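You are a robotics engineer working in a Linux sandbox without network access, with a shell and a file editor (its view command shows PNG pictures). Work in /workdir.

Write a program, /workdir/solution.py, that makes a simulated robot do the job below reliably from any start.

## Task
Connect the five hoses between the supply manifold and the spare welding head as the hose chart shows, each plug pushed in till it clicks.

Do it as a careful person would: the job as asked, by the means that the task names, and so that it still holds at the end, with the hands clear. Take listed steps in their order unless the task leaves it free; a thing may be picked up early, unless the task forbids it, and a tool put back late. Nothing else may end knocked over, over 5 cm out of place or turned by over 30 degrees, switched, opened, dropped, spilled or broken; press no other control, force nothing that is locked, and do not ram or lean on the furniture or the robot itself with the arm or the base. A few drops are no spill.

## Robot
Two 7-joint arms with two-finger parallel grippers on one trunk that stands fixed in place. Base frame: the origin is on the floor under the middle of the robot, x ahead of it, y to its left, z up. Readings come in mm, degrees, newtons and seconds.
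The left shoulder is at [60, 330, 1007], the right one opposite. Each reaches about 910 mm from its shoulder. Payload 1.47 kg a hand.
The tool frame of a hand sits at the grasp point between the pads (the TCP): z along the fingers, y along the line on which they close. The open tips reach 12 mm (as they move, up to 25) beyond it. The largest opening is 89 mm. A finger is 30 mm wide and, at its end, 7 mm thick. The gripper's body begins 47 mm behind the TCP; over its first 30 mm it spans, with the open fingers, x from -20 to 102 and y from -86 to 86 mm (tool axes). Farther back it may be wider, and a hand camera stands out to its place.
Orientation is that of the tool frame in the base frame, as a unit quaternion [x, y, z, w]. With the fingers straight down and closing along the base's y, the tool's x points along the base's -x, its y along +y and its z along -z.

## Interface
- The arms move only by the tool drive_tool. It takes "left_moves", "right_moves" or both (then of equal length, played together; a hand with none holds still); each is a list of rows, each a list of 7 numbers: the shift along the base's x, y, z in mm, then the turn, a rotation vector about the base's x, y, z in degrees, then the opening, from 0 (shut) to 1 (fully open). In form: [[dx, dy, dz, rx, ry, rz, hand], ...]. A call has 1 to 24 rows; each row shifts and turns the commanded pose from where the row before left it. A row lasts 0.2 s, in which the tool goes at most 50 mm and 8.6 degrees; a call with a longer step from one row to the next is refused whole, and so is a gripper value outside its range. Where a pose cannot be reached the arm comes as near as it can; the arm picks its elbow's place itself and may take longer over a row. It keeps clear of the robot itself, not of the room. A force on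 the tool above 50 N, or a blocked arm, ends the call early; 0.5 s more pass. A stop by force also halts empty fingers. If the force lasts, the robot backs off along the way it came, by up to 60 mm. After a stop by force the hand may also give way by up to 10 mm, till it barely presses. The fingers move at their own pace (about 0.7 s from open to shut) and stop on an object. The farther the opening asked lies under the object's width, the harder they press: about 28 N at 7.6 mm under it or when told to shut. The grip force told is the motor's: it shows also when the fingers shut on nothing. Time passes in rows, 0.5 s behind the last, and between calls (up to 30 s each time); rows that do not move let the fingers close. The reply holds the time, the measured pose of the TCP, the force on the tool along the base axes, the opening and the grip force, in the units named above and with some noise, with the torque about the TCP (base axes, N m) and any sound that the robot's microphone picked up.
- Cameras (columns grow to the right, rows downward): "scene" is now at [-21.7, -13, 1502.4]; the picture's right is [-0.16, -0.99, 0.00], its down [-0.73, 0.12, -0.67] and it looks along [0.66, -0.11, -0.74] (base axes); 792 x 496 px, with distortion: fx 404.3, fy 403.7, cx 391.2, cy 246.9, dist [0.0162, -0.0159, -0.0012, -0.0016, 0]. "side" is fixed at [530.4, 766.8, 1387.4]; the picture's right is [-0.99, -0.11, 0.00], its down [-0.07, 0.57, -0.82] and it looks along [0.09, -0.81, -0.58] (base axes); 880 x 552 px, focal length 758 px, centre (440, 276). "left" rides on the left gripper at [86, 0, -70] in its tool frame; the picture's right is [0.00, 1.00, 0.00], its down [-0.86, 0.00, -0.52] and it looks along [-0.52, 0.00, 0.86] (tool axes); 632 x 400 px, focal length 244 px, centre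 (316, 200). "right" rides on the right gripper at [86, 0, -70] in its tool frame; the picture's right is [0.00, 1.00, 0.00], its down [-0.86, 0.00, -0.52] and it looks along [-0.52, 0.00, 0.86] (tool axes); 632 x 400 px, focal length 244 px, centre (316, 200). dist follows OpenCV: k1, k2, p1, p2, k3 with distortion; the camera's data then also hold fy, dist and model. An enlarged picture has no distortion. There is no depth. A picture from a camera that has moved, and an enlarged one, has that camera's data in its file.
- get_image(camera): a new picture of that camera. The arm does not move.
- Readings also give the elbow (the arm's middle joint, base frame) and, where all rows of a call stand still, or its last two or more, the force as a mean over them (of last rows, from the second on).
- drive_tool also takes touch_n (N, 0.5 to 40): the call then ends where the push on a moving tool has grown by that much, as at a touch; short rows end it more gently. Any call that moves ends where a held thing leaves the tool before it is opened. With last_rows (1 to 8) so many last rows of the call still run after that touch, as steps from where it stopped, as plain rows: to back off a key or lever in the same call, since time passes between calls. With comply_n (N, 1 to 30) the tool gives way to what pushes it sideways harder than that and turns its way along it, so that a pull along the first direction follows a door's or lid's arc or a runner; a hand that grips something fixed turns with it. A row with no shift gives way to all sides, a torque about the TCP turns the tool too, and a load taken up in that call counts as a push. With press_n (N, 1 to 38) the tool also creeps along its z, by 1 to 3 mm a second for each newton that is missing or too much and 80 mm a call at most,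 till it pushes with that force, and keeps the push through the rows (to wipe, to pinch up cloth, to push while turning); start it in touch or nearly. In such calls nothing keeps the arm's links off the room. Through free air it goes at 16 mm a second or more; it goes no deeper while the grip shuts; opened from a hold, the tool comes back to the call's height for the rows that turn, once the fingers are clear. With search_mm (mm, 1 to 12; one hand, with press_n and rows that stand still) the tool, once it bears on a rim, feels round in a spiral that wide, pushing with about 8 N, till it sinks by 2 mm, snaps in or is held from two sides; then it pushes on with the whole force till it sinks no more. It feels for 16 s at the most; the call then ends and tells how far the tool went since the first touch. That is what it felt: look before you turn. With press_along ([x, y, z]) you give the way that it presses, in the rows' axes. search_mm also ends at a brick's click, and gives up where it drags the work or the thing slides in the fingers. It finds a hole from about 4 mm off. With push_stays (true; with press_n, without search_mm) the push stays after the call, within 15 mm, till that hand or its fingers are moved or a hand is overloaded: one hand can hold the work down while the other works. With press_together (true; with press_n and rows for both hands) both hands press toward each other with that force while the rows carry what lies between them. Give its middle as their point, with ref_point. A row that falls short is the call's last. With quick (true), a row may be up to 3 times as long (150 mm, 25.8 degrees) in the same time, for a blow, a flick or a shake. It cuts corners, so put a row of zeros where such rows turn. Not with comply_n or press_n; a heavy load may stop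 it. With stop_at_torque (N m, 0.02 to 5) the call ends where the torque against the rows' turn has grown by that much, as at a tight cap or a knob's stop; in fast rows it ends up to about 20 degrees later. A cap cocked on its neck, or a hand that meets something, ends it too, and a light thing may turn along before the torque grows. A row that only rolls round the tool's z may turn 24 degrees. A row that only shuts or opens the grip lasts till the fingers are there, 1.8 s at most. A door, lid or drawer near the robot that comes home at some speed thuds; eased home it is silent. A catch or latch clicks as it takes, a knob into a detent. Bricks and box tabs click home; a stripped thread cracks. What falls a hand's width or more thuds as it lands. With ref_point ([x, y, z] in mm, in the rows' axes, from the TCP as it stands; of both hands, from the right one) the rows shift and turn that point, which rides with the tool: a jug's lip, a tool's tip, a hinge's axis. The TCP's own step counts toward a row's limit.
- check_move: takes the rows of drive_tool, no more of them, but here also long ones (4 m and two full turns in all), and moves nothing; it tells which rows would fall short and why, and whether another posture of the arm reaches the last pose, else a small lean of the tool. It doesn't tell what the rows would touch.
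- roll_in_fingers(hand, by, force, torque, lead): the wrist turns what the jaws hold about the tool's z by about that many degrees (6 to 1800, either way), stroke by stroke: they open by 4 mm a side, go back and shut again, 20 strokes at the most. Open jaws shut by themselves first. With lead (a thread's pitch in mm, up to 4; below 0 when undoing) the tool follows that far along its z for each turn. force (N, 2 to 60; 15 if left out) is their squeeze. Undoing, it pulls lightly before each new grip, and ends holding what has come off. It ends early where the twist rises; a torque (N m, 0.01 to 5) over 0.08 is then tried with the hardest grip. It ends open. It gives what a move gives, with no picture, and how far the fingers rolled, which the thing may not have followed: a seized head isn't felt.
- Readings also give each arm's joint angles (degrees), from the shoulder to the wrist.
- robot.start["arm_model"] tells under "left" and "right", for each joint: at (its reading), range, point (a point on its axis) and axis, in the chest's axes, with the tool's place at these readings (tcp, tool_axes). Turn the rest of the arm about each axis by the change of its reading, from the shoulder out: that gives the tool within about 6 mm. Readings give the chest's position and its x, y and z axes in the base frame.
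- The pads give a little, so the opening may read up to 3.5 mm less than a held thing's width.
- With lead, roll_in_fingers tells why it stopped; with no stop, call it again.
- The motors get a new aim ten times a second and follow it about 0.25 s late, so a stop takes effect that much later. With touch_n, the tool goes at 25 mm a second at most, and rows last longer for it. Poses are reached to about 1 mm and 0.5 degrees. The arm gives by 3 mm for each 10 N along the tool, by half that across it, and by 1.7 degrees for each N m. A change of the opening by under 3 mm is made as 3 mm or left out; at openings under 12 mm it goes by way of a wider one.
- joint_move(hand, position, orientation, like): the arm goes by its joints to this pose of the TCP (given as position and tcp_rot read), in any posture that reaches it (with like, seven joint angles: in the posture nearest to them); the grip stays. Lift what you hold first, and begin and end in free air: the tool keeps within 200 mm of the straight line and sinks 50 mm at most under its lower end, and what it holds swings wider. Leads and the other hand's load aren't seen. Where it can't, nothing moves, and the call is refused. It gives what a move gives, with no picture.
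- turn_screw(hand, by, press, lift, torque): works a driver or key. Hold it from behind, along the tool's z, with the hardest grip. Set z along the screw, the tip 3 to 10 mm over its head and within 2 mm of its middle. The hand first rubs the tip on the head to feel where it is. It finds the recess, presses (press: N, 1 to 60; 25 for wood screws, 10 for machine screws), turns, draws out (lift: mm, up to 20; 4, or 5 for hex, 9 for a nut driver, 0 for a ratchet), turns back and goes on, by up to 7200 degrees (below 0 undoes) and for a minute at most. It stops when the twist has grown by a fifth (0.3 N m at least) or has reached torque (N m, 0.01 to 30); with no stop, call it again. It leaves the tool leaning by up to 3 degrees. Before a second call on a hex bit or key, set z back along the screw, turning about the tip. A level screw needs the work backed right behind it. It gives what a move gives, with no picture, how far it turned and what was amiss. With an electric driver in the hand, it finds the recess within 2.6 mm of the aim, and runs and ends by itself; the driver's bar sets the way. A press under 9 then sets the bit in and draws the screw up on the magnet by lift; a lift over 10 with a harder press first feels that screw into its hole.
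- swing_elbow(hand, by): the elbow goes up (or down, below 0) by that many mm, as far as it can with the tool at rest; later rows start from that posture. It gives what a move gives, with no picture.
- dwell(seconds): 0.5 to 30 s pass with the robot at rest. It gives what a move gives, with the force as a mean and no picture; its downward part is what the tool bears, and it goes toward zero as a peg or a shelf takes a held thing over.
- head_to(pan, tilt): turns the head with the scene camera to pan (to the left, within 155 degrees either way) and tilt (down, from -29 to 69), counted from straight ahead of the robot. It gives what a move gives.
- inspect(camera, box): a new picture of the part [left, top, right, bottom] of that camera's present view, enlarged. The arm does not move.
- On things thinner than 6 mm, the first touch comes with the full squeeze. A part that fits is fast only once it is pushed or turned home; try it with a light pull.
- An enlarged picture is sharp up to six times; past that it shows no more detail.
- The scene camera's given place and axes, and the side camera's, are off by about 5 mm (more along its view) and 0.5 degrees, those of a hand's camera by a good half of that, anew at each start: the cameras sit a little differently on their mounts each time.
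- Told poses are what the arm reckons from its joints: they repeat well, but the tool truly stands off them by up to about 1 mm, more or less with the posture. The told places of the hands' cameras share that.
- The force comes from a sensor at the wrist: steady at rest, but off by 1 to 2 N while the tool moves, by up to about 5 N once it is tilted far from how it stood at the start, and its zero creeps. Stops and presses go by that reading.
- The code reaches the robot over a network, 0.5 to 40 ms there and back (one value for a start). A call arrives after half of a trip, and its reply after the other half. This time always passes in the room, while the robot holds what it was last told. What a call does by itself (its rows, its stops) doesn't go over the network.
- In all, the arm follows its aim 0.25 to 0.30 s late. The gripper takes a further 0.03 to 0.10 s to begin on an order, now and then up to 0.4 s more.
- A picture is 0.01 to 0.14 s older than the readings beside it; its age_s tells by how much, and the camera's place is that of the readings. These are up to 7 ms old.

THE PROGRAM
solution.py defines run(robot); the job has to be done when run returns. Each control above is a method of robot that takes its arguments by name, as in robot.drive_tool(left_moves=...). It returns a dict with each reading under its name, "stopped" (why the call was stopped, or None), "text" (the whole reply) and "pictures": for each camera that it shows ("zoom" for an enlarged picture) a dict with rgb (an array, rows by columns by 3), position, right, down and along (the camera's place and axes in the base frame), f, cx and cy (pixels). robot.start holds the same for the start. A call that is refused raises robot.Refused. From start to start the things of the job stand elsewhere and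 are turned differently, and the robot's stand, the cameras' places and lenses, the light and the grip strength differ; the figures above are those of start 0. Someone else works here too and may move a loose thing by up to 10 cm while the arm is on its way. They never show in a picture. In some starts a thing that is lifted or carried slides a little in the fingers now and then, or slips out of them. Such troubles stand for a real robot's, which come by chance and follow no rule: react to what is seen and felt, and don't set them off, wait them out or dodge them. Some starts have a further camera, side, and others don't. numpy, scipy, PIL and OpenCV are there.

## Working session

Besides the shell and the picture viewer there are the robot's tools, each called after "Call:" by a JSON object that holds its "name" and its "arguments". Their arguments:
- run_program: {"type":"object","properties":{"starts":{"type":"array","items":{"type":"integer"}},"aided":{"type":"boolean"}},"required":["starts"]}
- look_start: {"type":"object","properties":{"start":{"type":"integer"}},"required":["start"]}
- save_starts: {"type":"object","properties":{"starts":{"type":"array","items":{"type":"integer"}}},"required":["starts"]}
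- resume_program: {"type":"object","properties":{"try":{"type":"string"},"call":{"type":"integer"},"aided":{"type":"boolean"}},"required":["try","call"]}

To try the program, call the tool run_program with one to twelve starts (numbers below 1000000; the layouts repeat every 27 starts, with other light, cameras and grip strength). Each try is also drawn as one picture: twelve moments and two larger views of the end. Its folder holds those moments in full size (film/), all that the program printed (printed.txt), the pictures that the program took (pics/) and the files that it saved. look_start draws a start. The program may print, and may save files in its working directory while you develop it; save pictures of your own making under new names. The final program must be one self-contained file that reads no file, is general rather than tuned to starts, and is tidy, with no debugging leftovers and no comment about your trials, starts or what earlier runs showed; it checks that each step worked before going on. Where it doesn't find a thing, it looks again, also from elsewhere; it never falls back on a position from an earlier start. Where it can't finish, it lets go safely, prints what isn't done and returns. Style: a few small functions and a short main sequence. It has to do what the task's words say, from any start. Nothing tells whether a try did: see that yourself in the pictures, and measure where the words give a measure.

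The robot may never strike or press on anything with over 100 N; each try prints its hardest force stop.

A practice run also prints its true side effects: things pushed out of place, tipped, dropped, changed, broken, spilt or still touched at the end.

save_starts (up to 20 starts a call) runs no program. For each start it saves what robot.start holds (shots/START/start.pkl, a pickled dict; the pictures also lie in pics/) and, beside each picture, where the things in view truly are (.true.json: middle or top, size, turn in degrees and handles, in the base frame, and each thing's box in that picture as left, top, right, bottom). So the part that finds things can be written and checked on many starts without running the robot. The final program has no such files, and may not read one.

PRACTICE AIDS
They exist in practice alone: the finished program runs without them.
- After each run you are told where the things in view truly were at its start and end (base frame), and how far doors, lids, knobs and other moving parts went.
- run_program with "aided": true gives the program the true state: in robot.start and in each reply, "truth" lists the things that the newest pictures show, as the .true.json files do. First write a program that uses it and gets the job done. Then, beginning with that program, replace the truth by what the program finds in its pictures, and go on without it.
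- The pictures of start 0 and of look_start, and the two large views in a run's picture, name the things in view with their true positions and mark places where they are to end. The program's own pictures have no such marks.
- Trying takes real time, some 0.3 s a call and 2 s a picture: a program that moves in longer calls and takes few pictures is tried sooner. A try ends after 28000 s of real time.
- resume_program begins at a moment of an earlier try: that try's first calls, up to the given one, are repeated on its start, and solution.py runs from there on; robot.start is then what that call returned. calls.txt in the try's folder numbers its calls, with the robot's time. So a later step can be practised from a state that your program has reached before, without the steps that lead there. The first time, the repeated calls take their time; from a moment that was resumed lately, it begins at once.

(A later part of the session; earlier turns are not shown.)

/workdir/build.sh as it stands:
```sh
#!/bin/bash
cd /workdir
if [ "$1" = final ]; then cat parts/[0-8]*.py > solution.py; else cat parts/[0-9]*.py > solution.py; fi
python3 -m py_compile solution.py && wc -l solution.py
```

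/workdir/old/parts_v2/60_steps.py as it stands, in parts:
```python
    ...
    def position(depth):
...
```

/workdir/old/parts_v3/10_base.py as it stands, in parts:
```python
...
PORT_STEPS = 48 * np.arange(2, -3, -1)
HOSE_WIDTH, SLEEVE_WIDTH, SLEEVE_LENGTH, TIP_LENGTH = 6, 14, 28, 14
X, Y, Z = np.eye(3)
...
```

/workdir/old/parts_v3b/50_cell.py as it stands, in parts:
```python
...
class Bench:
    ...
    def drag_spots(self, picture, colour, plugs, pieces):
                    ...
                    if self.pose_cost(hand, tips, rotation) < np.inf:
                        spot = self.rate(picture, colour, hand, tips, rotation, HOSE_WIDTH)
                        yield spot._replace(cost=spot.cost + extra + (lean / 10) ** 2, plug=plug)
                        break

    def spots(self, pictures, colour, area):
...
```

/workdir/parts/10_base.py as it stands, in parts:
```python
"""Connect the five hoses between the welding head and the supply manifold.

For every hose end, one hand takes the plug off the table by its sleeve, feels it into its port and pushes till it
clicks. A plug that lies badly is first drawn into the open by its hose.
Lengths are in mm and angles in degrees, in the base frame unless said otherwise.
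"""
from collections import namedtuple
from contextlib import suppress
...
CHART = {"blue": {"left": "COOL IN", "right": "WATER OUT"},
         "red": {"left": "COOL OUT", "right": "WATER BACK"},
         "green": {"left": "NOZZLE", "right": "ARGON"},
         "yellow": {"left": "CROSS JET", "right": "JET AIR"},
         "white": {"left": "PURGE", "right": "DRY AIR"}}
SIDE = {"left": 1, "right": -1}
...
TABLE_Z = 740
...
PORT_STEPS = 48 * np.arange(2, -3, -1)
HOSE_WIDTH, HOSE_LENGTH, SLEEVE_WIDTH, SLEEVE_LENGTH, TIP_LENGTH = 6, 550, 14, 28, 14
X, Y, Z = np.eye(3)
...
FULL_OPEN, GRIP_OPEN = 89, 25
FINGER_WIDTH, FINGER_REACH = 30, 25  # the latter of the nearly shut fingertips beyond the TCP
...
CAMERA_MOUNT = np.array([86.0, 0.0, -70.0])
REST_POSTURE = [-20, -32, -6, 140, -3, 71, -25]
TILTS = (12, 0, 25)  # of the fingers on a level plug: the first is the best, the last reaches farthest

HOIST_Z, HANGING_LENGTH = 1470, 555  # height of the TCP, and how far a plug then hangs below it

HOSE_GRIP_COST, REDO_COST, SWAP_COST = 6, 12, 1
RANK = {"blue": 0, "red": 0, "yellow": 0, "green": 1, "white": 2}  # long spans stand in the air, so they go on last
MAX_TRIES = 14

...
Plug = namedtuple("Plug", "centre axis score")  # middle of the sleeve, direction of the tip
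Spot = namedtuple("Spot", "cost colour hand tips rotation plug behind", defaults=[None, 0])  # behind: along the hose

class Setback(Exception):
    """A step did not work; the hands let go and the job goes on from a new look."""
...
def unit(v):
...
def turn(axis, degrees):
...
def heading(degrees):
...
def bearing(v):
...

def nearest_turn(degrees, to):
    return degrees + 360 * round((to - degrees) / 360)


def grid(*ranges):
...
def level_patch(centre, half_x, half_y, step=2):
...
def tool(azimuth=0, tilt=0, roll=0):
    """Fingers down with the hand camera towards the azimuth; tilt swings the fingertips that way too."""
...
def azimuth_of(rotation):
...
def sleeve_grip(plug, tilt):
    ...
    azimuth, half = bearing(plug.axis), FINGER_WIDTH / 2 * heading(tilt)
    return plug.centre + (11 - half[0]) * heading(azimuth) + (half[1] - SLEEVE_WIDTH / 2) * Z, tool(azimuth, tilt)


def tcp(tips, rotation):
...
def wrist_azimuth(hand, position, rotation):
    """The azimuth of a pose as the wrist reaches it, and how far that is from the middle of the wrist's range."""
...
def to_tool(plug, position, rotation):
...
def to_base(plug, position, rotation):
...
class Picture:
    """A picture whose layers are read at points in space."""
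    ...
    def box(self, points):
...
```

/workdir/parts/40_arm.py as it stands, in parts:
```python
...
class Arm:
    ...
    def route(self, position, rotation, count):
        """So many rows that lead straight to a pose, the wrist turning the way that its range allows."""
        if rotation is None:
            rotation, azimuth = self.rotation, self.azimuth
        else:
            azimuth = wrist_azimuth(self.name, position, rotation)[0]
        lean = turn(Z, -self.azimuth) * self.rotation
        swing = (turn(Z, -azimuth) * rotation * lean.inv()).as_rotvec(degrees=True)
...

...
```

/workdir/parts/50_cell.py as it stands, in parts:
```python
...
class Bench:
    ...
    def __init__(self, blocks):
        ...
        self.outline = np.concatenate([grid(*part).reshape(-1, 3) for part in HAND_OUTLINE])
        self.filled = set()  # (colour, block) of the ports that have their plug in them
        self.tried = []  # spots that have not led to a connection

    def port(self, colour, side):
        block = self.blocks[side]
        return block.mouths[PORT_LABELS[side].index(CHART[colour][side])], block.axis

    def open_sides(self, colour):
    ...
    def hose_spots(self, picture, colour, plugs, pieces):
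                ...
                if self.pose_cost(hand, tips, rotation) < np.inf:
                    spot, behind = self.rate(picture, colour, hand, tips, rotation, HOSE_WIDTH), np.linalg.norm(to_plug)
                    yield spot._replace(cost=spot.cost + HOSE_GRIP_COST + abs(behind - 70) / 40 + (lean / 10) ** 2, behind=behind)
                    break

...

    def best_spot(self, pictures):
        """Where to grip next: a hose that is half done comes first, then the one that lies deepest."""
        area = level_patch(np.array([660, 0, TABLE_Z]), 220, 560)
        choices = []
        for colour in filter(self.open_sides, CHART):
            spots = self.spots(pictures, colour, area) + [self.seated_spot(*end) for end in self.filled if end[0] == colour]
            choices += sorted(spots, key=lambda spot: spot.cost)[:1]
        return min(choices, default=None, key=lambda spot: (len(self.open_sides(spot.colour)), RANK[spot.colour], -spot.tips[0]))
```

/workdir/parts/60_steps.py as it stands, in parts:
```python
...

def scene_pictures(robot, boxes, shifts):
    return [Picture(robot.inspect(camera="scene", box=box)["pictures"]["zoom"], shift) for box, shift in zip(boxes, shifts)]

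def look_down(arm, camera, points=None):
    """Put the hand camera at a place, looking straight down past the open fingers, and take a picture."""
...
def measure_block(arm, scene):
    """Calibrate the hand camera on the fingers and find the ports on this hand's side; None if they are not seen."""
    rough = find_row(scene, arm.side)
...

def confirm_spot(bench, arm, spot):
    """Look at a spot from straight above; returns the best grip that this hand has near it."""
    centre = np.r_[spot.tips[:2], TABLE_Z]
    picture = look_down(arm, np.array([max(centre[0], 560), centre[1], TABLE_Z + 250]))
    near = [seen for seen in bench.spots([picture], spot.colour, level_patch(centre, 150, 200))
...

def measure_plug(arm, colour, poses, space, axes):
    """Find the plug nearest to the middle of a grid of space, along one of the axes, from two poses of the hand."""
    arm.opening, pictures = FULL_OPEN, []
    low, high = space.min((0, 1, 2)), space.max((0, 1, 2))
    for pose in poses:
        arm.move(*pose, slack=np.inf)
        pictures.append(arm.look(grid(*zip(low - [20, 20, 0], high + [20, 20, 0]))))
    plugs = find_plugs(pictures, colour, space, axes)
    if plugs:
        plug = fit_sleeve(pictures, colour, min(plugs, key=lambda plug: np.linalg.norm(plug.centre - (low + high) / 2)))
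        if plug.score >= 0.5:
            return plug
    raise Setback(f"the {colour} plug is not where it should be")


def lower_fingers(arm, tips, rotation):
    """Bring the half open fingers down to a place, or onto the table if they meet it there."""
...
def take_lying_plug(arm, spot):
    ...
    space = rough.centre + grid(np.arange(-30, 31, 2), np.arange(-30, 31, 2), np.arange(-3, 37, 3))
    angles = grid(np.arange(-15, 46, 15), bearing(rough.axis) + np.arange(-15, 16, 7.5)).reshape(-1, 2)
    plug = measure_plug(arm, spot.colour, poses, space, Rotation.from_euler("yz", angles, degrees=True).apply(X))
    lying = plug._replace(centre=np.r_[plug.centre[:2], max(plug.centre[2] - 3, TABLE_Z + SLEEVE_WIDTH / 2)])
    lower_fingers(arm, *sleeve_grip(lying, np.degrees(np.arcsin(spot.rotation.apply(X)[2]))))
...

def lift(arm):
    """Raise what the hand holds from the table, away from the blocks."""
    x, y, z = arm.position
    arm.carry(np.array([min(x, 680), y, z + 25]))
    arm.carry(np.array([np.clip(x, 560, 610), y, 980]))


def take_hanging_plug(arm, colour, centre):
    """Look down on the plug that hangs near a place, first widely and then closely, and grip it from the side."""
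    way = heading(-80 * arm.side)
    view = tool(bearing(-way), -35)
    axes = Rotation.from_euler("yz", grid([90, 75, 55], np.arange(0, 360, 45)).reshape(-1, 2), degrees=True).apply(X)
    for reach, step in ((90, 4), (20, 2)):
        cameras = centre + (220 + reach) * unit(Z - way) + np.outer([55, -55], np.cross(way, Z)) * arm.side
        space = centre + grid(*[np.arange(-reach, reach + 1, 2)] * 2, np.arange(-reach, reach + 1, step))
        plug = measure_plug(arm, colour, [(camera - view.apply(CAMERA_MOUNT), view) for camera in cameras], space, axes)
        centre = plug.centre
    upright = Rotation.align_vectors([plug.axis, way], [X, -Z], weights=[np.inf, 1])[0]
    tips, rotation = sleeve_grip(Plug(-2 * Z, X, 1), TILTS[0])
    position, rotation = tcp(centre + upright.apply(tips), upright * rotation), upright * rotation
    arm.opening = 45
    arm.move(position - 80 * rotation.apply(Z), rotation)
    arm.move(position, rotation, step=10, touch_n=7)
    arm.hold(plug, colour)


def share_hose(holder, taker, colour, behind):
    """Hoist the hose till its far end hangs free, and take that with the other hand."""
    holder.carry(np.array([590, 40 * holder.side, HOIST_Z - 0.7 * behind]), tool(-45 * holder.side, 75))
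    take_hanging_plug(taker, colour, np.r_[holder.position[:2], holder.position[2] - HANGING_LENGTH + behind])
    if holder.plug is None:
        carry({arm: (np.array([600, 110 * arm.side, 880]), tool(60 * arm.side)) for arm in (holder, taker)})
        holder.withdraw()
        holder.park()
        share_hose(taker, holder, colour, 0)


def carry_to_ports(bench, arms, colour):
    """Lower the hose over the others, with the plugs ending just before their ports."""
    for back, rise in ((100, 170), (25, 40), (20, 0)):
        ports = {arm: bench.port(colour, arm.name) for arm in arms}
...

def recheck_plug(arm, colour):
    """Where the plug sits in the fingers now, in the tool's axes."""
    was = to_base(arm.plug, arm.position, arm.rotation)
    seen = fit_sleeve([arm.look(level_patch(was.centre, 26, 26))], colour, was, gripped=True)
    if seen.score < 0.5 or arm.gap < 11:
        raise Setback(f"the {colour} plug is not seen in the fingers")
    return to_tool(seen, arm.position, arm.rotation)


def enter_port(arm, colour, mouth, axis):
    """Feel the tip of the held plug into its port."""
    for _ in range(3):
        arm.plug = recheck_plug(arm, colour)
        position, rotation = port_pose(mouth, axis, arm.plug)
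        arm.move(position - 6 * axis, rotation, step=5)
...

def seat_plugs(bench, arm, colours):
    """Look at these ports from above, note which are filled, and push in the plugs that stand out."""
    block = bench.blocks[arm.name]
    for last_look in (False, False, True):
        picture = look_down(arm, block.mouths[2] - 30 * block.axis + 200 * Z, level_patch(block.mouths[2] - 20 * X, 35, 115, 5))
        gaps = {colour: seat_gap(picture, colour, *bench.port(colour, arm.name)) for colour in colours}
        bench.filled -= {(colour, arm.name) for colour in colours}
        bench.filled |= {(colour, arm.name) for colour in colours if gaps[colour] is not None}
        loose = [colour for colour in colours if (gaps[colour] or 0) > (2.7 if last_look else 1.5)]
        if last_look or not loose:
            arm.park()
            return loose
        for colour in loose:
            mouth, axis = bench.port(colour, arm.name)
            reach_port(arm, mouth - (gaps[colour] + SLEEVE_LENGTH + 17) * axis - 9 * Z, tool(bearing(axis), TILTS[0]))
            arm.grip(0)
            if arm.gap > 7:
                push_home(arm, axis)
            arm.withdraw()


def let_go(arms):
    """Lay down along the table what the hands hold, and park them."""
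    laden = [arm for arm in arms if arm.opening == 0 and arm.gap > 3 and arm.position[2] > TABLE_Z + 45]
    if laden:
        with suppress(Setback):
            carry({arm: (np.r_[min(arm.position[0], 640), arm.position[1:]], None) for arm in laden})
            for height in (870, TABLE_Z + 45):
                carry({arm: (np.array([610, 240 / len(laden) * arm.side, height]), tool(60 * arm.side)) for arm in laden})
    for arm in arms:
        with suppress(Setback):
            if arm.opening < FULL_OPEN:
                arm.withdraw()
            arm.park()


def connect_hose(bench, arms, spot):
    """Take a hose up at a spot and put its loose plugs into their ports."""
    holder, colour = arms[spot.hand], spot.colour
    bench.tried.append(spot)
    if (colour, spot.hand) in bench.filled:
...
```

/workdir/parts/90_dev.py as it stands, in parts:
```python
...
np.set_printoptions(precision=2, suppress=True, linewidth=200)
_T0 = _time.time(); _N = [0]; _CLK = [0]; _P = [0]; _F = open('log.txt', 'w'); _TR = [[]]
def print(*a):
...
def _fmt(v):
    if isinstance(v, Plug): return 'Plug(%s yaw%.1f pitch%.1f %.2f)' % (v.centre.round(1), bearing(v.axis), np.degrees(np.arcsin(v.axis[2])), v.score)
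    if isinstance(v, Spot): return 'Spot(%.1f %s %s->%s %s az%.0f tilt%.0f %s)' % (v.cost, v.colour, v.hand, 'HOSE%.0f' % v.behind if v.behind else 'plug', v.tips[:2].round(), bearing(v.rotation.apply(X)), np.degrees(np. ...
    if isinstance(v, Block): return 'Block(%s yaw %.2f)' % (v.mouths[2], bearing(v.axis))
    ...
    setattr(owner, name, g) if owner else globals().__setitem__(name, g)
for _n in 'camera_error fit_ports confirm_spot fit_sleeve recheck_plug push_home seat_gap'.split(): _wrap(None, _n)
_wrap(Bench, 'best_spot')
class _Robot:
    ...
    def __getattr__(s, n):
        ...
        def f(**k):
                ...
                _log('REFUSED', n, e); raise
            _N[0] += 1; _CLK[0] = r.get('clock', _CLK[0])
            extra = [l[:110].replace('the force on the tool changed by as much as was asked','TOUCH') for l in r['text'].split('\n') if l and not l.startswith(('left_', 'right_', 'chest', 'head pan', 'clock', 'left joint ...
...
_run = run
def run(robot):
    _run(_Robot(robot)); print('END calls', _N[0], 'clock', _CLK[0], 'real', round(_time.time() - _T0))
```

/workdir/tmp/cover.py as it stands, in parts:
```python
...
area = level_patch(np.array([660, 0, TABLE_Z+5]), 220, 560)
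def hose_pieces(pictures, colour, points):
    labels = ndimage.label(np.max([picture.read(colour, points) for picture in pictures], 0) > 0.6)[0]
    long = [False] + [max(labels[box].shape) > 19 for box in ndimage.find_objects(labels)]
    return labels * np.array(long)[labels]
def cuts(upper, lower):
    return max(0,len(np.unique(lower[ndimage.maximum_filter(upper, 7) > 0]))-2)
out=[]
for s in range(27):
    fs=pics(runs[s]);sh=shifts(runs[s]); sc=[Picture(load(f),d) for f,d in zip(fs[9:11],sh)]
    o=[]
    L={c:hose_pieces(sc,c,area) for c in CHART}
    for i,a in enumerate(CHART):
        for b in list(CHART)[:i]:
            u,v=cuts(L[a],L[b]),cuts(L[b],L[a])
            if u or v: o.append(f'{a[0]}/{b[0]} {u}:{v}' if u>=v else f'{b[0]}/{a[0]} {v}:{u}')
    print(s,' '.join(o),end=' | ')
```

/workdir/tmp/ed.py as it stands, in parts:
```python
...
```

```bash
cd /workdir && python3 - <<'EOF'
exec(open('tmp/ed.py').read())
# ---- base
s=open(B).read()
a=s.index('"""Connect');b=s.index('from collections')
s='''"""Connect the five hoses between the welding head and the supply manifold.

One hand takes a hose off the table and hoists it, the other takes the plug that hangs at its far end. Each hand then
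feels its plug into the port on its own side and pushes till it clicks. Last, all ports are checked from above.
Lengths are in mm and angles in degrees, in the base frame unless said otherwise.
"""
'''+s[b:]
open(B,'w').write(s)
sub(B,'HOSE_WIDTH, HOSE_LENGTH, SLEEVE_WIDTH, SLEEVE_LENGTH, TIP_LENGTH = 6, 550, 14, 28, 14','HOSE_WIDTH, SLEEVE_WIDTH, SLEEVE_LENGTH, TIP_LENGTH = 6, 14, 28, 14')
sub(B,'HOIST_Z, HANGING_LENGTH = 1470, 555  # height of the TCP, and how far a plug then hangs below it',
 '''HOIST_X, HOIST_Z, HANGING_Z = 610, 1470, 950  # the TCP that holds a hose up, and about where its far plug then hangs
SEATED_GAP = 1.5  # the most that shows between a sleeve and its port once the plug has clicked''')
sub(B,'MAX_TRIES = 14','MAX_TRIES = 24')
sub(B,'''Spot = namedtuple("Spot", "cost colour hand tips rotation plug behind", defaults=[None, 0])  # behind: along the hose''',
 '''Spot = namedtuple("Spot", "cost colour hand tips rotation plug", defaults=[None])  # no plug for a grip on the hose''')
sub(B,'''(11 - half[0]) * heading(azimuth) + (half[1] - SLEEVE_WIDTH / 2) * Z, tool(azimuth, tilt)
''','''(10 - half[0]) * heading(azimuth) + (half[1] - SLEEVE_WIDTH / 2) * Z, tool(azimuth, tilt)


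def hanging_grip(plug, way):
    """The same on a hanging plug, with the fingers coming along a level way and not from below."""
    frame = Rotation.align_vectors([plug.axis, way], [X, -Z], weights=[np.inf, 1])[0]
    rotation = frame * tool(0, np.clip(np.degrees(np.arcsin(plug.axis @ way)), TILTS[0], 40))
    return plug.centre + frame.apply([8.5, 0, -3]) - FINGER_WIDTH / 2 * rotation.apply(X), rotation
''')
# ---- plugs
open(G,'a').write('''

def hose_pieces(pictures, colour, points):
    """Numbers for the unbroken lengths of a hose on a grid of points (2 mm apart), zero elsewhere."""
    labels = ndimage.label(np.max([picture.read(colour, points) for picture in pictures], 0) > 0.6)[0]
    long = [False] + [max(labels[box].shape) > 19 for box in ndimage.find_objects(labels)]
    return labels * np.array(long)[labels]


def buried_hoses(pictures, colours, points):
    """Those of the hoses that lie under another, which shows as it cuts them into more pieces than they cut it."""
    pieces = {colour: hose_pieces(pictures, colour, points) for colour in colours}
    cuts = {(upper, lower): max(2, len(np.unique(pieces[lower][ndimage.maximum_filter(pieces[upper], 7) > 0])))
            for upper, lower in product(colours, repeat=2)}
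    return {lower for upper, lower in cuts if cuts[upper, lower] > cuts[lower, upper]}
''')
# ---- cell
sub(C,'''                    spot, behind = self.rate(picture, colour, hand, tips, rotation, HOSE_WIDTH), np.linalg.norm(to_plug)
                    yield spot._replace(cost=spot.cost + HOSE_GRIP_COST + abs(behind - 70) / 40 + (lean / 10) ** 2, behind=behind)
''','''                    spot = self.rate(picture, colour, hand, tips, rotation, HOSE_WIDTH)
                    extra = HOSE_GRIP_COST + abs(np.linalg.norm(to_plug) - 70) / 40 + (lean / 10) ** 2
                    yield spot._replace(cost=spot.cost + extra)
''')
s=open(C).read();a=s.index('    def best_spot')
s=s[:a]+'''    def best_spot(self, pictures):
        """Where to grip next: a hose that is half done comes first, then one that lies on top, then a deep one."""
        area = level_patch(np.array([660, 0, TABLE_Z]), 220, 560)
        buried = buried_hoses(pictures, [colour for colour in CHART if self.open_sides(colour)], area + 5 * Z)

        def urgency(spot):
            failures = sum(earlier.colour == spot.colour for earlier in self.tried)
            return failures // 4, len(self.open_sides(spot.colour)), spot.colour in buried, RANK[spot.colour], -spot.tips[0]

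        choices = []
        for colour in filter(self.open_sides, CHART):
            spots = self.spots(pictures, colour, area) + [self.seated_spot(*end) for end in self.gaps if end[0] == colour]
            choices += sorted(spots, key=lambda spot: spot.cost)[:1]
        return min(choices, default=None, key=urgency)
'''
s=s.replace('''        self.filled = set()  # (colour, block) of the ports that have their plug in them
''','''        self.gaps = {}  # by (colour, side) for the plugs in their ports: how far they stand out
''').replace('self.filled','self.gaps')
open(C,'w').write(s)
sub(D,"'HOSE%.0f' % v.behind if v.behind else 'plug'","'plug' if v.plug else 'HOSE'")
sub(D,"push_home seat_gap'","push_home seat_gap buried_hoses'")
# ---- steps
s=open(S).read()
def part(start,end,new):
    global s
    a=s.index(start);b=s.index(end,a) if end else len(s);s=s[:a]+new+s[b:]
part('def scene_pictures','def look_down','''class Head:
    """The head camera's enlarged views of the two halves of the table."""

    def __init__(self, robot):
        self.robot = robot
        robot.head_to(pan=0, tilt=50)
        view = Picture(robot.get_image(camera="scene")["pictures"]["scene"])
        self.boxes = {hand: view.box(level_patch(np.array([660, 260 * side, TABLE_Z]), 220, 320, 20))
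                      for hand, side in SIDE.items()}
        self.errors = dict.fromkeys(SIDE, 0)

    def look(self):
        return [Picture(self.robot.inspect(camera="scene", box=self.boxes[hand])["pictures"]["zoom"], self.errors[hand])
                for hand in SIDE]


''')
s=s.replace('''def confirm_spot(''','''def survey(arms, head):
    """Find both blocks, and correct the head camera by them."""
    scene, blocks = head.look(), {}
    for hand, arm in arms.items():
        blocks[hand] = measure_block(arm, scene)
        arm.park()
    for hand, block in blocks.items():
        seen = fit_ports(scene, block.mouths[2])
        head.errors[hand] = 0 if seen is None else block.mouths[2] - seen.mouths[2]
    return Bench(blocks)


def choose_spot(bench, arms, head):
    """The next place to grip, as the head sees it or else as the hands do; None if there is none."""
    spot = bench.best_spot(head.look())
    if spot is None and any(map(bench.open_sides, CHART)):
        pictures = []
        for arm in arms.values():
            pictures += [look_down(arm, np.array([600, y * arm.side, TABLE_Z + 300])) for y in (400, 100)]
            arm.park()
        spot = bench.best_spot(pictures)
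    return spot


def confirm_spot(''')
s=s.replace('''find the ports on this hand's side; None if they are not seen."""''','''find the ports on this hand's side."""''')
s=s.replace('''            return block
    return None''','''            return block
    raise Setback(f"the ports on the {arm.name} are not seen")''')
s=s.replace('np.array([max(centre[0], 560), centre[1], TABLE_Z + 250])','centre + 250 * Z')
part('def measure_plug','def lower_fingers','''def measure_plug(arm, colour, poses, space, axes):
    """The plug in a grid of space and along one of the axes, from two poses of the hand; None if it is not there."""
    arm.opening, pictures = FULL_OPEN, []
    low, high = space.min((0, 1, 2)), space.max((0, 1, 2))
    for pose in poses:
        arm.move(*pose, slack=np.inf)
        pictures.append(arm.look(grid(*zip(low - [20, 20, 0], high + [20, 20, 0]))))
    plugs = find_plugs(pictures, colour, space, axes, least=0.58)
    if not plugs:
        return None
    likeliest = max(plugs, key=lambda plug: plug.score - np.linalg.norm(plug.centre - (low + high) / 2) / (2 * np.ptp(space[..., 0])))
    plug = fit_sleeve(pictures, colour, likeliest)
    return plug if plug.score >= 0.5 else None


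''')
s=s.replace('''    lying = plug._replace(''','''    if plug is None:
        raise Setback(f"the {spot.colour} plug is not where it was seen")
    lying = plug._replace(''')
part('def lift(','def carry_to_ports','''def lift(arm):
    """Raise what the hand holds clear of the blocks and the other hoses."""
    x, y, z = arm.position
    arm.carry(np.array([min(x, 680), y, z + 25]))
    arm.carry(np.array([np.clip(x, 580, HOIST_X), y, 870]))


def draw_out(arm):
    """Pull the hose on along the table as it rises, so that it slides out from under others without lifting them."""
    y = np.clip(arm.side * (arm.position[1] + 220 * arm.rotation.apply(X)[1]), -180, 400)
    arm.carry(np.array([HOIST_X, arm.side * y, 1100]), tool(-45 * arm.side, 40))


def find_hanging_plug(arm, colour, centre):
    """Look down on the plug that hangs near a place, first widely and then closely; None if it is not seen."""
    axes = directions(grid(np.arange(18, 91, 18), np.arange(0, 360, 30)))
    views = [([-146, 175 * arm.side, 253], tool(100 * arm.side, -11)), ([0, 235 * arm.side, 120], tool(100 * arm.side, -55))]
    for reach, step, distance in ((92, 4, 1.25), (24, 2, 1)):
        poses = [(centre + np.multiply(offset, distance) - view.apply(CAMERA_MOUNT), view) for offset, view in views]
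        space = centre + grid(*[np.arange(-reach, reach + 1, 2)] * 2, np.arange(-reach, reach + 1, step))
        plug = measure_plug(arm, colour, poses, space, axes)
        if plug is None:
            return None
        centre = plug.centre
    return plug


def take_hanging_plug(holder, taker, colour):
    """Hoist the hose till its far end hangs free, and grip that from the side with the other hand."""
    for look in range(3):
        lowering = look * (10 if holder.plug else 120)  # of a hose that is held by its middle, less hangs down
        holder.carry(np.array([HOIST_X, 40 * holder.side, HOIST_Z - lowering]), tool((20 * look - 45) * holder.side, 75))
        plug = find_hanging_plug(taker, colour, np.r_[holder.position[:2], HANGING_Z])
        if plug is not None:
            tips, rotation = hanging_grip(plug, heading(-80 * taker.side))
            taker.opening = 45
            taker.move(tcp(tips, rotation) - 80 * rotation.apply(Z), rotation)
            taker.move(tcp(tips, rotation), rotation, step=10, touch_n=7)
            taker.hold(plug, colour)
            return
        taker.park()
    raise Setback(f"the hanging {colour} plug is not seen")


def take_both_plugs(holder, taker, colour):
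    """Get a plug into each hand; a hand that has only the hose lays it down and takes the plug in its turn."""
    take_hanging_plug(holder, taker, colour)
    if holder.plug is None:
        carry({arm: (np.array([HOIST_X, 120 * arm.side, 880]), tool(70 * arm.side)) for arm in (holder, taker)})
        holder.withdraw()
        holder.park()
        take_hanging_plug(taker, holder, colour)


''')
part('def recheck_plug','def enter_port','''def recheck_plug(arm, colour):
    """Where the plug sits in the fingers now, in the tool's axes. One view tells little of its distance."""
    if arm.gap < 11:
        raise Setback(f"the {colour} plug slipped from the {arm.name} hand")
    was = to_base(arm.plug, arm.position, arm.rotation)
    picture = arm.look(level_patch(was.centre, 32, 32))
    seen = fit_sleeve([picture], colour, was, gripped=True)
    sight = unit(seen.centre - picture.origin)
    deeper = (seen.centre - was.centre) @ sight
    seen = seen._replace(centre=seen.centre + (np.clip(deeper, -2.5, 2.5) - deeper) * sight)
    return to_tool(seen, arm.position, arm.rotation) if seen.score >= 0.4 else arm.plug


''')
part('def seat_plugs',None,'''def seat_plugs(bench, arm, colours):
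    """Look at these ports from above, note which are filled, and push in the plugs that stand out."""
    block = bench.blocks[arm.name]
    for last_look in (False, False, True):
        picture = look_down(arm, block.mouths[2] - 30 * block.axis + 200 * Z, level_patch(block.mouths[2] - 20 * X, 35, 115, 5))
        for colour in colours:
            bench.gaps[colour, arm.name] = seat_gap(picture, colour, *bench.port(colour, arm.name))
        bench.gaps = {end: gap for end, gap in bench.gaps.items() if gap is not None}
        loose = [colour for colour in colours if bench.gaps.get((colour, arm.name), 0) > SEATED_GAP]
        if last_look or not loose:
            break
        for colour in loose:
            mouth, axis = bench.port(colour, arm.name)
            behind_sleeve = mouth - (bench.gaps[colour, arm.name] + SLEEVE_LENGTH + 17) * axis
            reach_port(arm, behind_sleeve - 9 * Z, tool(bearing(axis), TILTS[0]))
            arm.grip(0)
            if arm.gap > 3:
                push_home(arm, axis)
            arm.withdraw()
    arm.park()


def lay_down(arms):
    """Lower what these hands hold onto the table, drawing it out lengthwise so that it cannot spring off."""
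    for arm in arms:
        if arm.position[0] > 640:
            arm.carry(np.r_[640, arm.position[1:]])
    if len(arms) == 1 and arms[0].position[2] > 1150:
        arm = arms[0]
        arm.carry(np.array([620, -100 * arm.side, min(arm.position[2], 1380)]))
        arm.carry(np.array([620, 170 * arm.side, 1130]), tool(20 * arm.side, 30))
    for height in (880, TABLE_Z + 45):
        carry({arm: (np.array([620, 380 / len(arms) * arm.side, height]), tool(80 * arm.side)) for arm in arms})


def let_go(arms):
    """Lay down what the hands hold, and park them."""
    for arm in arms:
        if arm.opening == FULL_OPEN:
            with suppress(Setback):
                arm.park()
    laden = [arm for arm in arms if arm.opening == 0 and arm.gap > 3 and arm.position[2] > TABLE_Z + 45]
    if laden:
        with suppress(Setback):
            lay_down(laden)
    for arm in arms:
        if arm.opening < FULL_OPEN:
            with suppress(Setback):
                arm.withdraw()
                arm.park()


def connect_hose(bench, arms, spot):
    """Take a hose up at a spot and put its loose plugs into their ports."""
    holder, colour = arms[spot.hand], spot.colour
    bench.tried.append(spot)
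    if (colour, spot.hand) in bench.gaps:
        unplug(holder, spot)
        del bench.gaps[colour, spot.hand]
    else:
        spot = bench.tried[-1] = confirm_spot(bench, holder, spot)
        (take_lying_plug if spot.plug else take_lying_hose)(holder, spot)
    lift(holder)
    working = [arms[side] for side in bench.open_sides(colour)]
    for taker in set(working) - {holder}:
        draw_out(holder)
        take_both_plugs(holder, taker, colour)
    carry_to_ports(bench, working, colour)
    for arm in working:
        mouth, axis = bench.port(colour, arm.name)
        enter_port(arm, colour, mouth, axis)
        bench.gaps[colour, arm.name] = 0 if push_home(arm, axis) else np.inf
        arm.withdraw()
        arm.park()
    bench.tried = [earlier for earlier in bench.tried if earlier.colour != colour]
    for arm in working:
        if bench.gaps[colour, arm.name] > SEATED_GAP:
            seat_plugs(bench, arm, [colour])


def unfinished(bench):
    """The hose ends that are not known to be home in their ports."""
    gaps = bench.gaps if bench else {}
    return [(colour, side) for colour, side in product(CHART, SIDE) if gaps.get((colour, side), np.inf) > SEATED_GAP]


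def run(robot):
    arms, head, bench = {hand: Arm(robot, hand) for hand in SIDE}, Head(robot), None
    let_go(arms.values())
    final_checks = 0
    for _ in range(MAX_TRIES):
        try:
            bench = bench or survey(arms, head)
            spot = choose_spot(bench, arms, head)
            if spot is not None:
                connect_hose(bench, arms, spot)
                continue
            for arm in arms.values():
                seat_plugs(bench, arm, CHART)
            final_checks += 1
            if not unfinished(bench) or final_checks == 3:
                break
        except (Setback, robot.Refused) as setback:
            print("setback:", setback)
            let_go(arms.values())
    for colour, side in unfinished(bench):
        print(f"not done: {colour} hose to {CHART[colour][side]}")
    if not unfinished(bench):
        print("all five hoses are connected")
''')
s=s.replace('''    angles = grid(np.arange(-15, 46, 15), bearing(rough.axis) + np.arange(-15, 16, 7.5)).reshape(-1, 2)
    plug = measure_plug(arm, spot.colour, poses, space, Rotation.from_euler("yz", angles, degrees=True).apply(X))
''','''    axes = directions(grid(np.arange(-15, 46, 15), bearing(rough.axis) + np.arange(-15, 16, 7.5)))
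    plug = measure_plug(arm, spot.colour, poses, space, axes)
''')
open(S,'w').write(s)
sub(B,'''def nearest_turn(''','''def directions(angles):
    """Unit vectors for pairs of dip and bearing."""
    return Rotation.from_euler("yz", angles.reshape(-1, 2), degrees=True).apply(X)


def nearest_turn(''')
EOF
./build.sh && cat tmp/ik.py | head -50
```

```text
1004 solution.py
import sys;sys.path.insert(0,'/workdir/tmp')
from off import *
import pickle
M=pickle.load(open('/workdir/shots/0/start.pkl','rb'))['arm_model']
def fk(h,q,all=False):
    m=M[h];R=np.eye(3);t=np.zeros(3);P=[]
    for a,p,ax,qq in zip(m['at'],m['point'],m['axis'],q):
        P.append(R@p+t+1007*Z)
        r=turn(unit(np.array(ax)),qq-a).as_matrix();p=np.array(p)
        t=t+R@(p-r@p);R=R@r
    pos=R@m['tcp']+t+1007*Z;rot=Rotation.from_matrix(R@np.array(m['tool_axes']).T)
    return (pos,rot,np.array(P)) if all else (pos,rot)
def ik(h,pos,rot,q0,w=0.05):
    lo,hi=np.array(M[h]['range']).T
    q0=np.clip(q0,lo+1e-3,hi-1e-3)
    def f(q):
        p,r=fk(h,q);return np.r_[p-pos,3*(r*rot.inv()).as_rotvec(degrees=True),w*(q-q0)]
    s=least_squares(f,q0,bounds=(lo,hi));return s.x,np.linalg.norm(s.fun[:6])
def follow(h,poses,q,n=12):
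    for a,b in zip(poses,poses[1:]):
        a,b=np.array(a,float),np.array(b,float)
        for s in np.linspace(0,1,n+1)[1:]:
            v=a+(b-a)*s;q,e=ik(h,v[:3],tool(*v[3:]),q)
        print('   ',b,q.round().astype(int),'err %.1f'%e,'elbow',fk(h,q,1)[2][3].round(),'wrist',fk(h,q,1)[2][5].round())
    return q
if __name__=='__main__':
    rest=[340,480,1000,0,0]
    for d in (-90,-70,-110):
      for y in (0,100):
        print('d',d,'y',y)
        hd=heading(d)
        p=np.array([560,y,905.])
        follow('left',[rest,[*(p-200*hd+100*Z),d+180,-45],[*(p-100*hd),d+180,-78],[*p,d+180,-78],[620,220,980,0,12]],np.array(REST_POSTURE,float))
    print('A')
    rest=[340,-480,1000,0,0]
    for az,tilt in ((45,70),(20,70),(0,70),(20,60)):
        follow('right',[rest,[600,-100,770,90,12],[600,-50,1100,az,50],[600,0,1480,az,tilt],[620,-160,1000,0,12]],np.array(REST_POSTURE,float))
```

```bash
cd /workdir && python3 - <<'EOF'
exec(open('tmp/ed.py').read())
s=open(S).read()
a=s.index('def let_go');b=s.index('def connect_hose')
s=s[:a]+'''def let_go(arms):
    """Take the empty hands away, then lay down what the others hold."""
    laden = [arm for arm in arms if arm.opening == 0 and arm.gap > 3 and arm.position[2] > TABLE_Z + 45]
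    for arm in arms:
        if arm not in laden:
            arm.retire()
    if laden:
        with suppress(Setback):
            lay_down(laden)
    for arm in laden:
        arm.retire()


'''+s[b:]
s=s.replace('''        arm.withdraw()
        arm.park()
''','''        arm.retire()
''').replace('''        holder.withdraw()
        holder.park()
''','''        holder.retire()
''')
open(S,'w').write(s)
sub(A,'''    def look(self''','''    def retire(self):
        if self.opening < FULL_OPEN:
            self.withdraw()
        with suppress(Setback):
            self.park()

    def look(self''')
EOF
./build.sh; wc -l parts/*; for r in 020 021 022 023 024 025 026 027; do echo $r $(ls -d runs/${r}_* | wc -l) $(grep -h END runs/${r}_*/log.txt | awk '{printf "%d/%d ", $5,$7}') $(stat -c %y runs/${r}_*/log.txt | cut -c12-16 | sort | tr '\n' ' '); done
cat > tmp/t4.py <<'EOF'
from ik import *
rest=[340,480,1000,0,0]
for c in ([610,-40,950],[650,-110,880],[560,30,1040]):
    c=np.array(c,float);L=[rest]
    for k in (1.25,1):
        for off,t in (([-146,175,253],-11),([0,235,120],-55)):
            L.append([*(c+np.multiply(off,k)-tool(100,t).apply(CAMERA_MOUNT)),100,t])
    L+=[[*(c-105*heading(-80)),100,-78],[*(c-25*heading(-80)),100,-78],[600,220,980,0,12]]
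    follow('left',L,np.array(REST_POSTURE,float),6);print()
for p in ([680,0,790,-90,12],[600,430,790,173,12],[600,-100,790,90,12]):
  y=np.clip(p[1]+220*np.sin(np.radians(p[3])),-180,400)
  follow('left',[rest,p,[610,p[1],870,p[3],12],[610,y,1100,-45,40],[610,40,1470,-45,75],[610,40,1230,-5,75]],np.array(REST_POSTURE,float),6);print()
EOF
cd tmp && cd .. && PYTHONPATH=tmp python3 tmp/t4.py | cut -c1-100
```

```text
1004 solution.py
  224 parts/10_base.py
   66 parts/20_ports.py
   89 parts/30_plugs.py
  125 parts/40_arm.py
  102 parts/50_cell.py
  342 parts/60_steps.py
   56 parts/90_dev.py
 1004 total
020 1 14:06
021 1 14:09
022 1 14:12
023 6 1117/2096 1127/2170 951/1766 1070/2260 1012/1976 1309/2670 14:47 14:50 14:52 14:54 14:56 15:02
024 11 34/52 33/48 33/51 31/43 31/47 31/48 32/48 32/49 33/52 34/45 31/42 15:09 15:09 15:09 15:09 15:09 15:09 15:09 15:09 15:10 15:10 15:10
025 10 31/45 35/53 34/51 32/50 32/46 32/52 35/53 32/49 34/52 34/52 15:11 15:11 15:11 15:11 15:12 15:12 15:12 15:12 15:12 15:12
026 1 15:20
027 4 1803/3952 1697/3759 1491/3197 1614/3512 16:25 16:31 16:35 16:38Traceback (most recent call last):
  File "/workdir/tmp/t4.py", line 1, in <module>
    from ik import *
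  File "/workdir/tmp/ik.py", line 2, in <module>
    from off import *
  File "/workdir/tmp/off.py", line 3, in <module>
    from geo import load
  File "/workdir/geo.py", line 1, in <module>
    import numpy as np, json, cv2
ModuleNotFoundError: No module named 'cv2'
```

```bash
cd /workdir && sed -i '1i import sys;sys.path.insert(0,"/workdir/tmp")' tmp/t4.py && python3 tmp/t4.py | cut -c1-100
```

```text
    [ 444.47872276   82.45887831 1213.94567076  100.          -11.        ] [-22  -6  45  83  14  95
    [ 628.52274143  148.70231327 1130.29672526  100.          -55.        ] [-30  13  35  93  50  69
    [ 480.97872276   38.70887831 1150.69567076  100.          -11.        ] [-14   3  46  86   6  84
    [ 628.52274143   89.95231327 1100.29672526  100.          -55.        ] [-28  15  41  97  49  59
    [591.76694134  63.40481407 950.         100.         -78.        ] [-33  29  46 117  82  53  43]
    [605.65879556 -15.37980617 950.         100.         -78.        ] [-23  35  47 109  85  44  44]
    [600. 220. 980.   0.  12.] [-11   7  24 110  -7  52  17] err 0.1 elbow [ 147.  325. 1292.] wrist

    [ 484.47872276   12.45887831 1143.94567076  100.          -11.        ] [ -6   7  43  84   3  83
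    [ 668.52274143   78.70231327 1060.29672526  100.          -55.        ] [-24  27  42  91  42  54
    [ 520.97872276  -31.29112169 1080.69567076  100.          -11.        ] [  6  18  37  82  -4  75
    [ 668.52274143   19.95231327 1030.29672526  100.          -55.        ] [-21  32  47  91  37  44
    [631.76694134  -6.59518593 880.         100.         -78.        ] [-33  62  63 104  61  27  46]
    [645.65879556 -85.37980617 880.         100.         -78.        ] [-20  66  63  94  61  22  48]
    [600. 220. 980.   0.  12.] [-19   8  33 110  -9  52  18] err 0.1 elbow [ 149.  330. 1291.] wrist

    [ 394.47872276  152.45887831 1303.94567076  100.          -11.        ] [-29 -10  40  68  19 115
    [ 578.52274143  218.70231327 1220.29672526  100.          -55.        ] [-35   4  26  88  53  88
    [ 430.97872276  108.70887831 1240.69567076  100.          -11.        ] [-28  -9  45  80  17 101
    [ 578.52274143  159.95231327 1190.29672526  100.          -55.        ] [-33   2  32  96  55  79
    [ 541.76694134  133.40481407 1040.          100.          -78.        ] [-34   4  31 126  84  75
    [ 555.65879556   54.62019383 1040.          100.          -78.        ] [-27   8  37 123  89  64
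    [600. 220. 980.   0.  12.] [-12   7  26 110  -8  52  17] err 0.1 elbow [ 147.  326. 1292.] wrist

    [680.   0. 790. -90.  12.] [ 14  56  18  66  -4  54 -64] err 0.1 elbow [ 319.  247. 1129.] wrist
    [610.   0. 870. -90.  12.] [ 12  36  20  87  -2  53 -61] err 0.0 elbow [ 264.  268. 1215.] wrist
    [ 610. -180. 1100.  -45.   40.] [35 28 10 75 -5 37  0] err 0.0 elbow [ 205.  218. 1242.] wrist [
    [ 610.   40. 1470.  -45.   75.] [ 15   2   8  71  35  39 -35] err 0.0 elbow [ 119.  307. 1298.] 
    [ 610.   40. 1230.   -5.   75.] [-55 -31  71 118 -16   0  46] err 0.0 elbow [  21.  188. 1266.] 

    [600. 430. 790. 173.  12.] [-10  36   1  95  -5  61 167] err 0.0 elbow [ 271.  367. 1213.] wrist
    [610. 430. 870. 173.  12.] [-10  32   1  88  -4  72 166] err 0.0 elbow [ 255.  364. 1229.] wrist
    [ 610.  400. 1100.  -45.   40.] [ -8   0 -11 106  41  62 -81] err 0.1 elbow [ 108.  347. 1300.] 
    [ 610.   40. 1470.  -45.   75.] [ 11   2  12  71  35  39 -35] err 0.0 elbow [ 119.  307. 1298.] 
    [ 610.   40. 1230.   -5.   75.] [-55 -33  73 118  -8   0  40] err 0.0 elbow [  19.  183. 1262.] 

    [ 600. -100.  790.   90.   12.] [ 38  73  13  30 -22  86 136] err 1.1 elbow [ 285.  139. 1043.] 
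    [ 610. -100.  870.   90.   12.] [ 43  70  -7  23  -2  92 130] err 9.3 elbow [ 280.  136. 1058.] 
    [ 610.  120. 1100.  -45.   40.] [ 13  61  13  -3   7 115 -27] err 99.9 elbow [ 331.  255. 1106.]
    [ 610.   40. 1470.  -45.   75.] [ 20  42  15  -3  12  77 -17] err 26.5 elbow [ 274.  239. 1193.]
    [ 610.   40. 1230.   -5.   75.] [ 42  56 -16  -3 -26  96  34] err 120.2 elbow [ 270.  157. 1129.
```

```bash
cd /workdir && python3 - <<'EOF'
exec(open('tmp/ed.py').read())
sub(A,'''        if rotation is None:
            rotation, azimuth = self.rotation, self.azimuth
        else:
            azimuth = wrist_azimuth(self.name, position, rotation)[0]
''','''        rotation = self.rotation if rotation is None else rotation
        azimuth = nearest_turn(azimuth_of(rotation), self.azimuth)
        if abs(azimuth - self.azimuth) > 50:
            azimuth = wrist_azimuth(self.name, position, rotation)[0]
''')
sub(D,'''            _N[0] += 1;''','''            if _CLK[0] > _LIMIT: raise TimeoutError
            _N[0] += 1;''')
sub(D,'''_T0 = _time''','''_LIMIT = 1150
_T0 = _time''')
sub(D,'''    _run(_Robot(robot)); print(''','''    with suppress(TimeoutError): _run(_Robot(robot))
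    print(''')
EOF
./build.sh
```

```text
1007 solution.py
```

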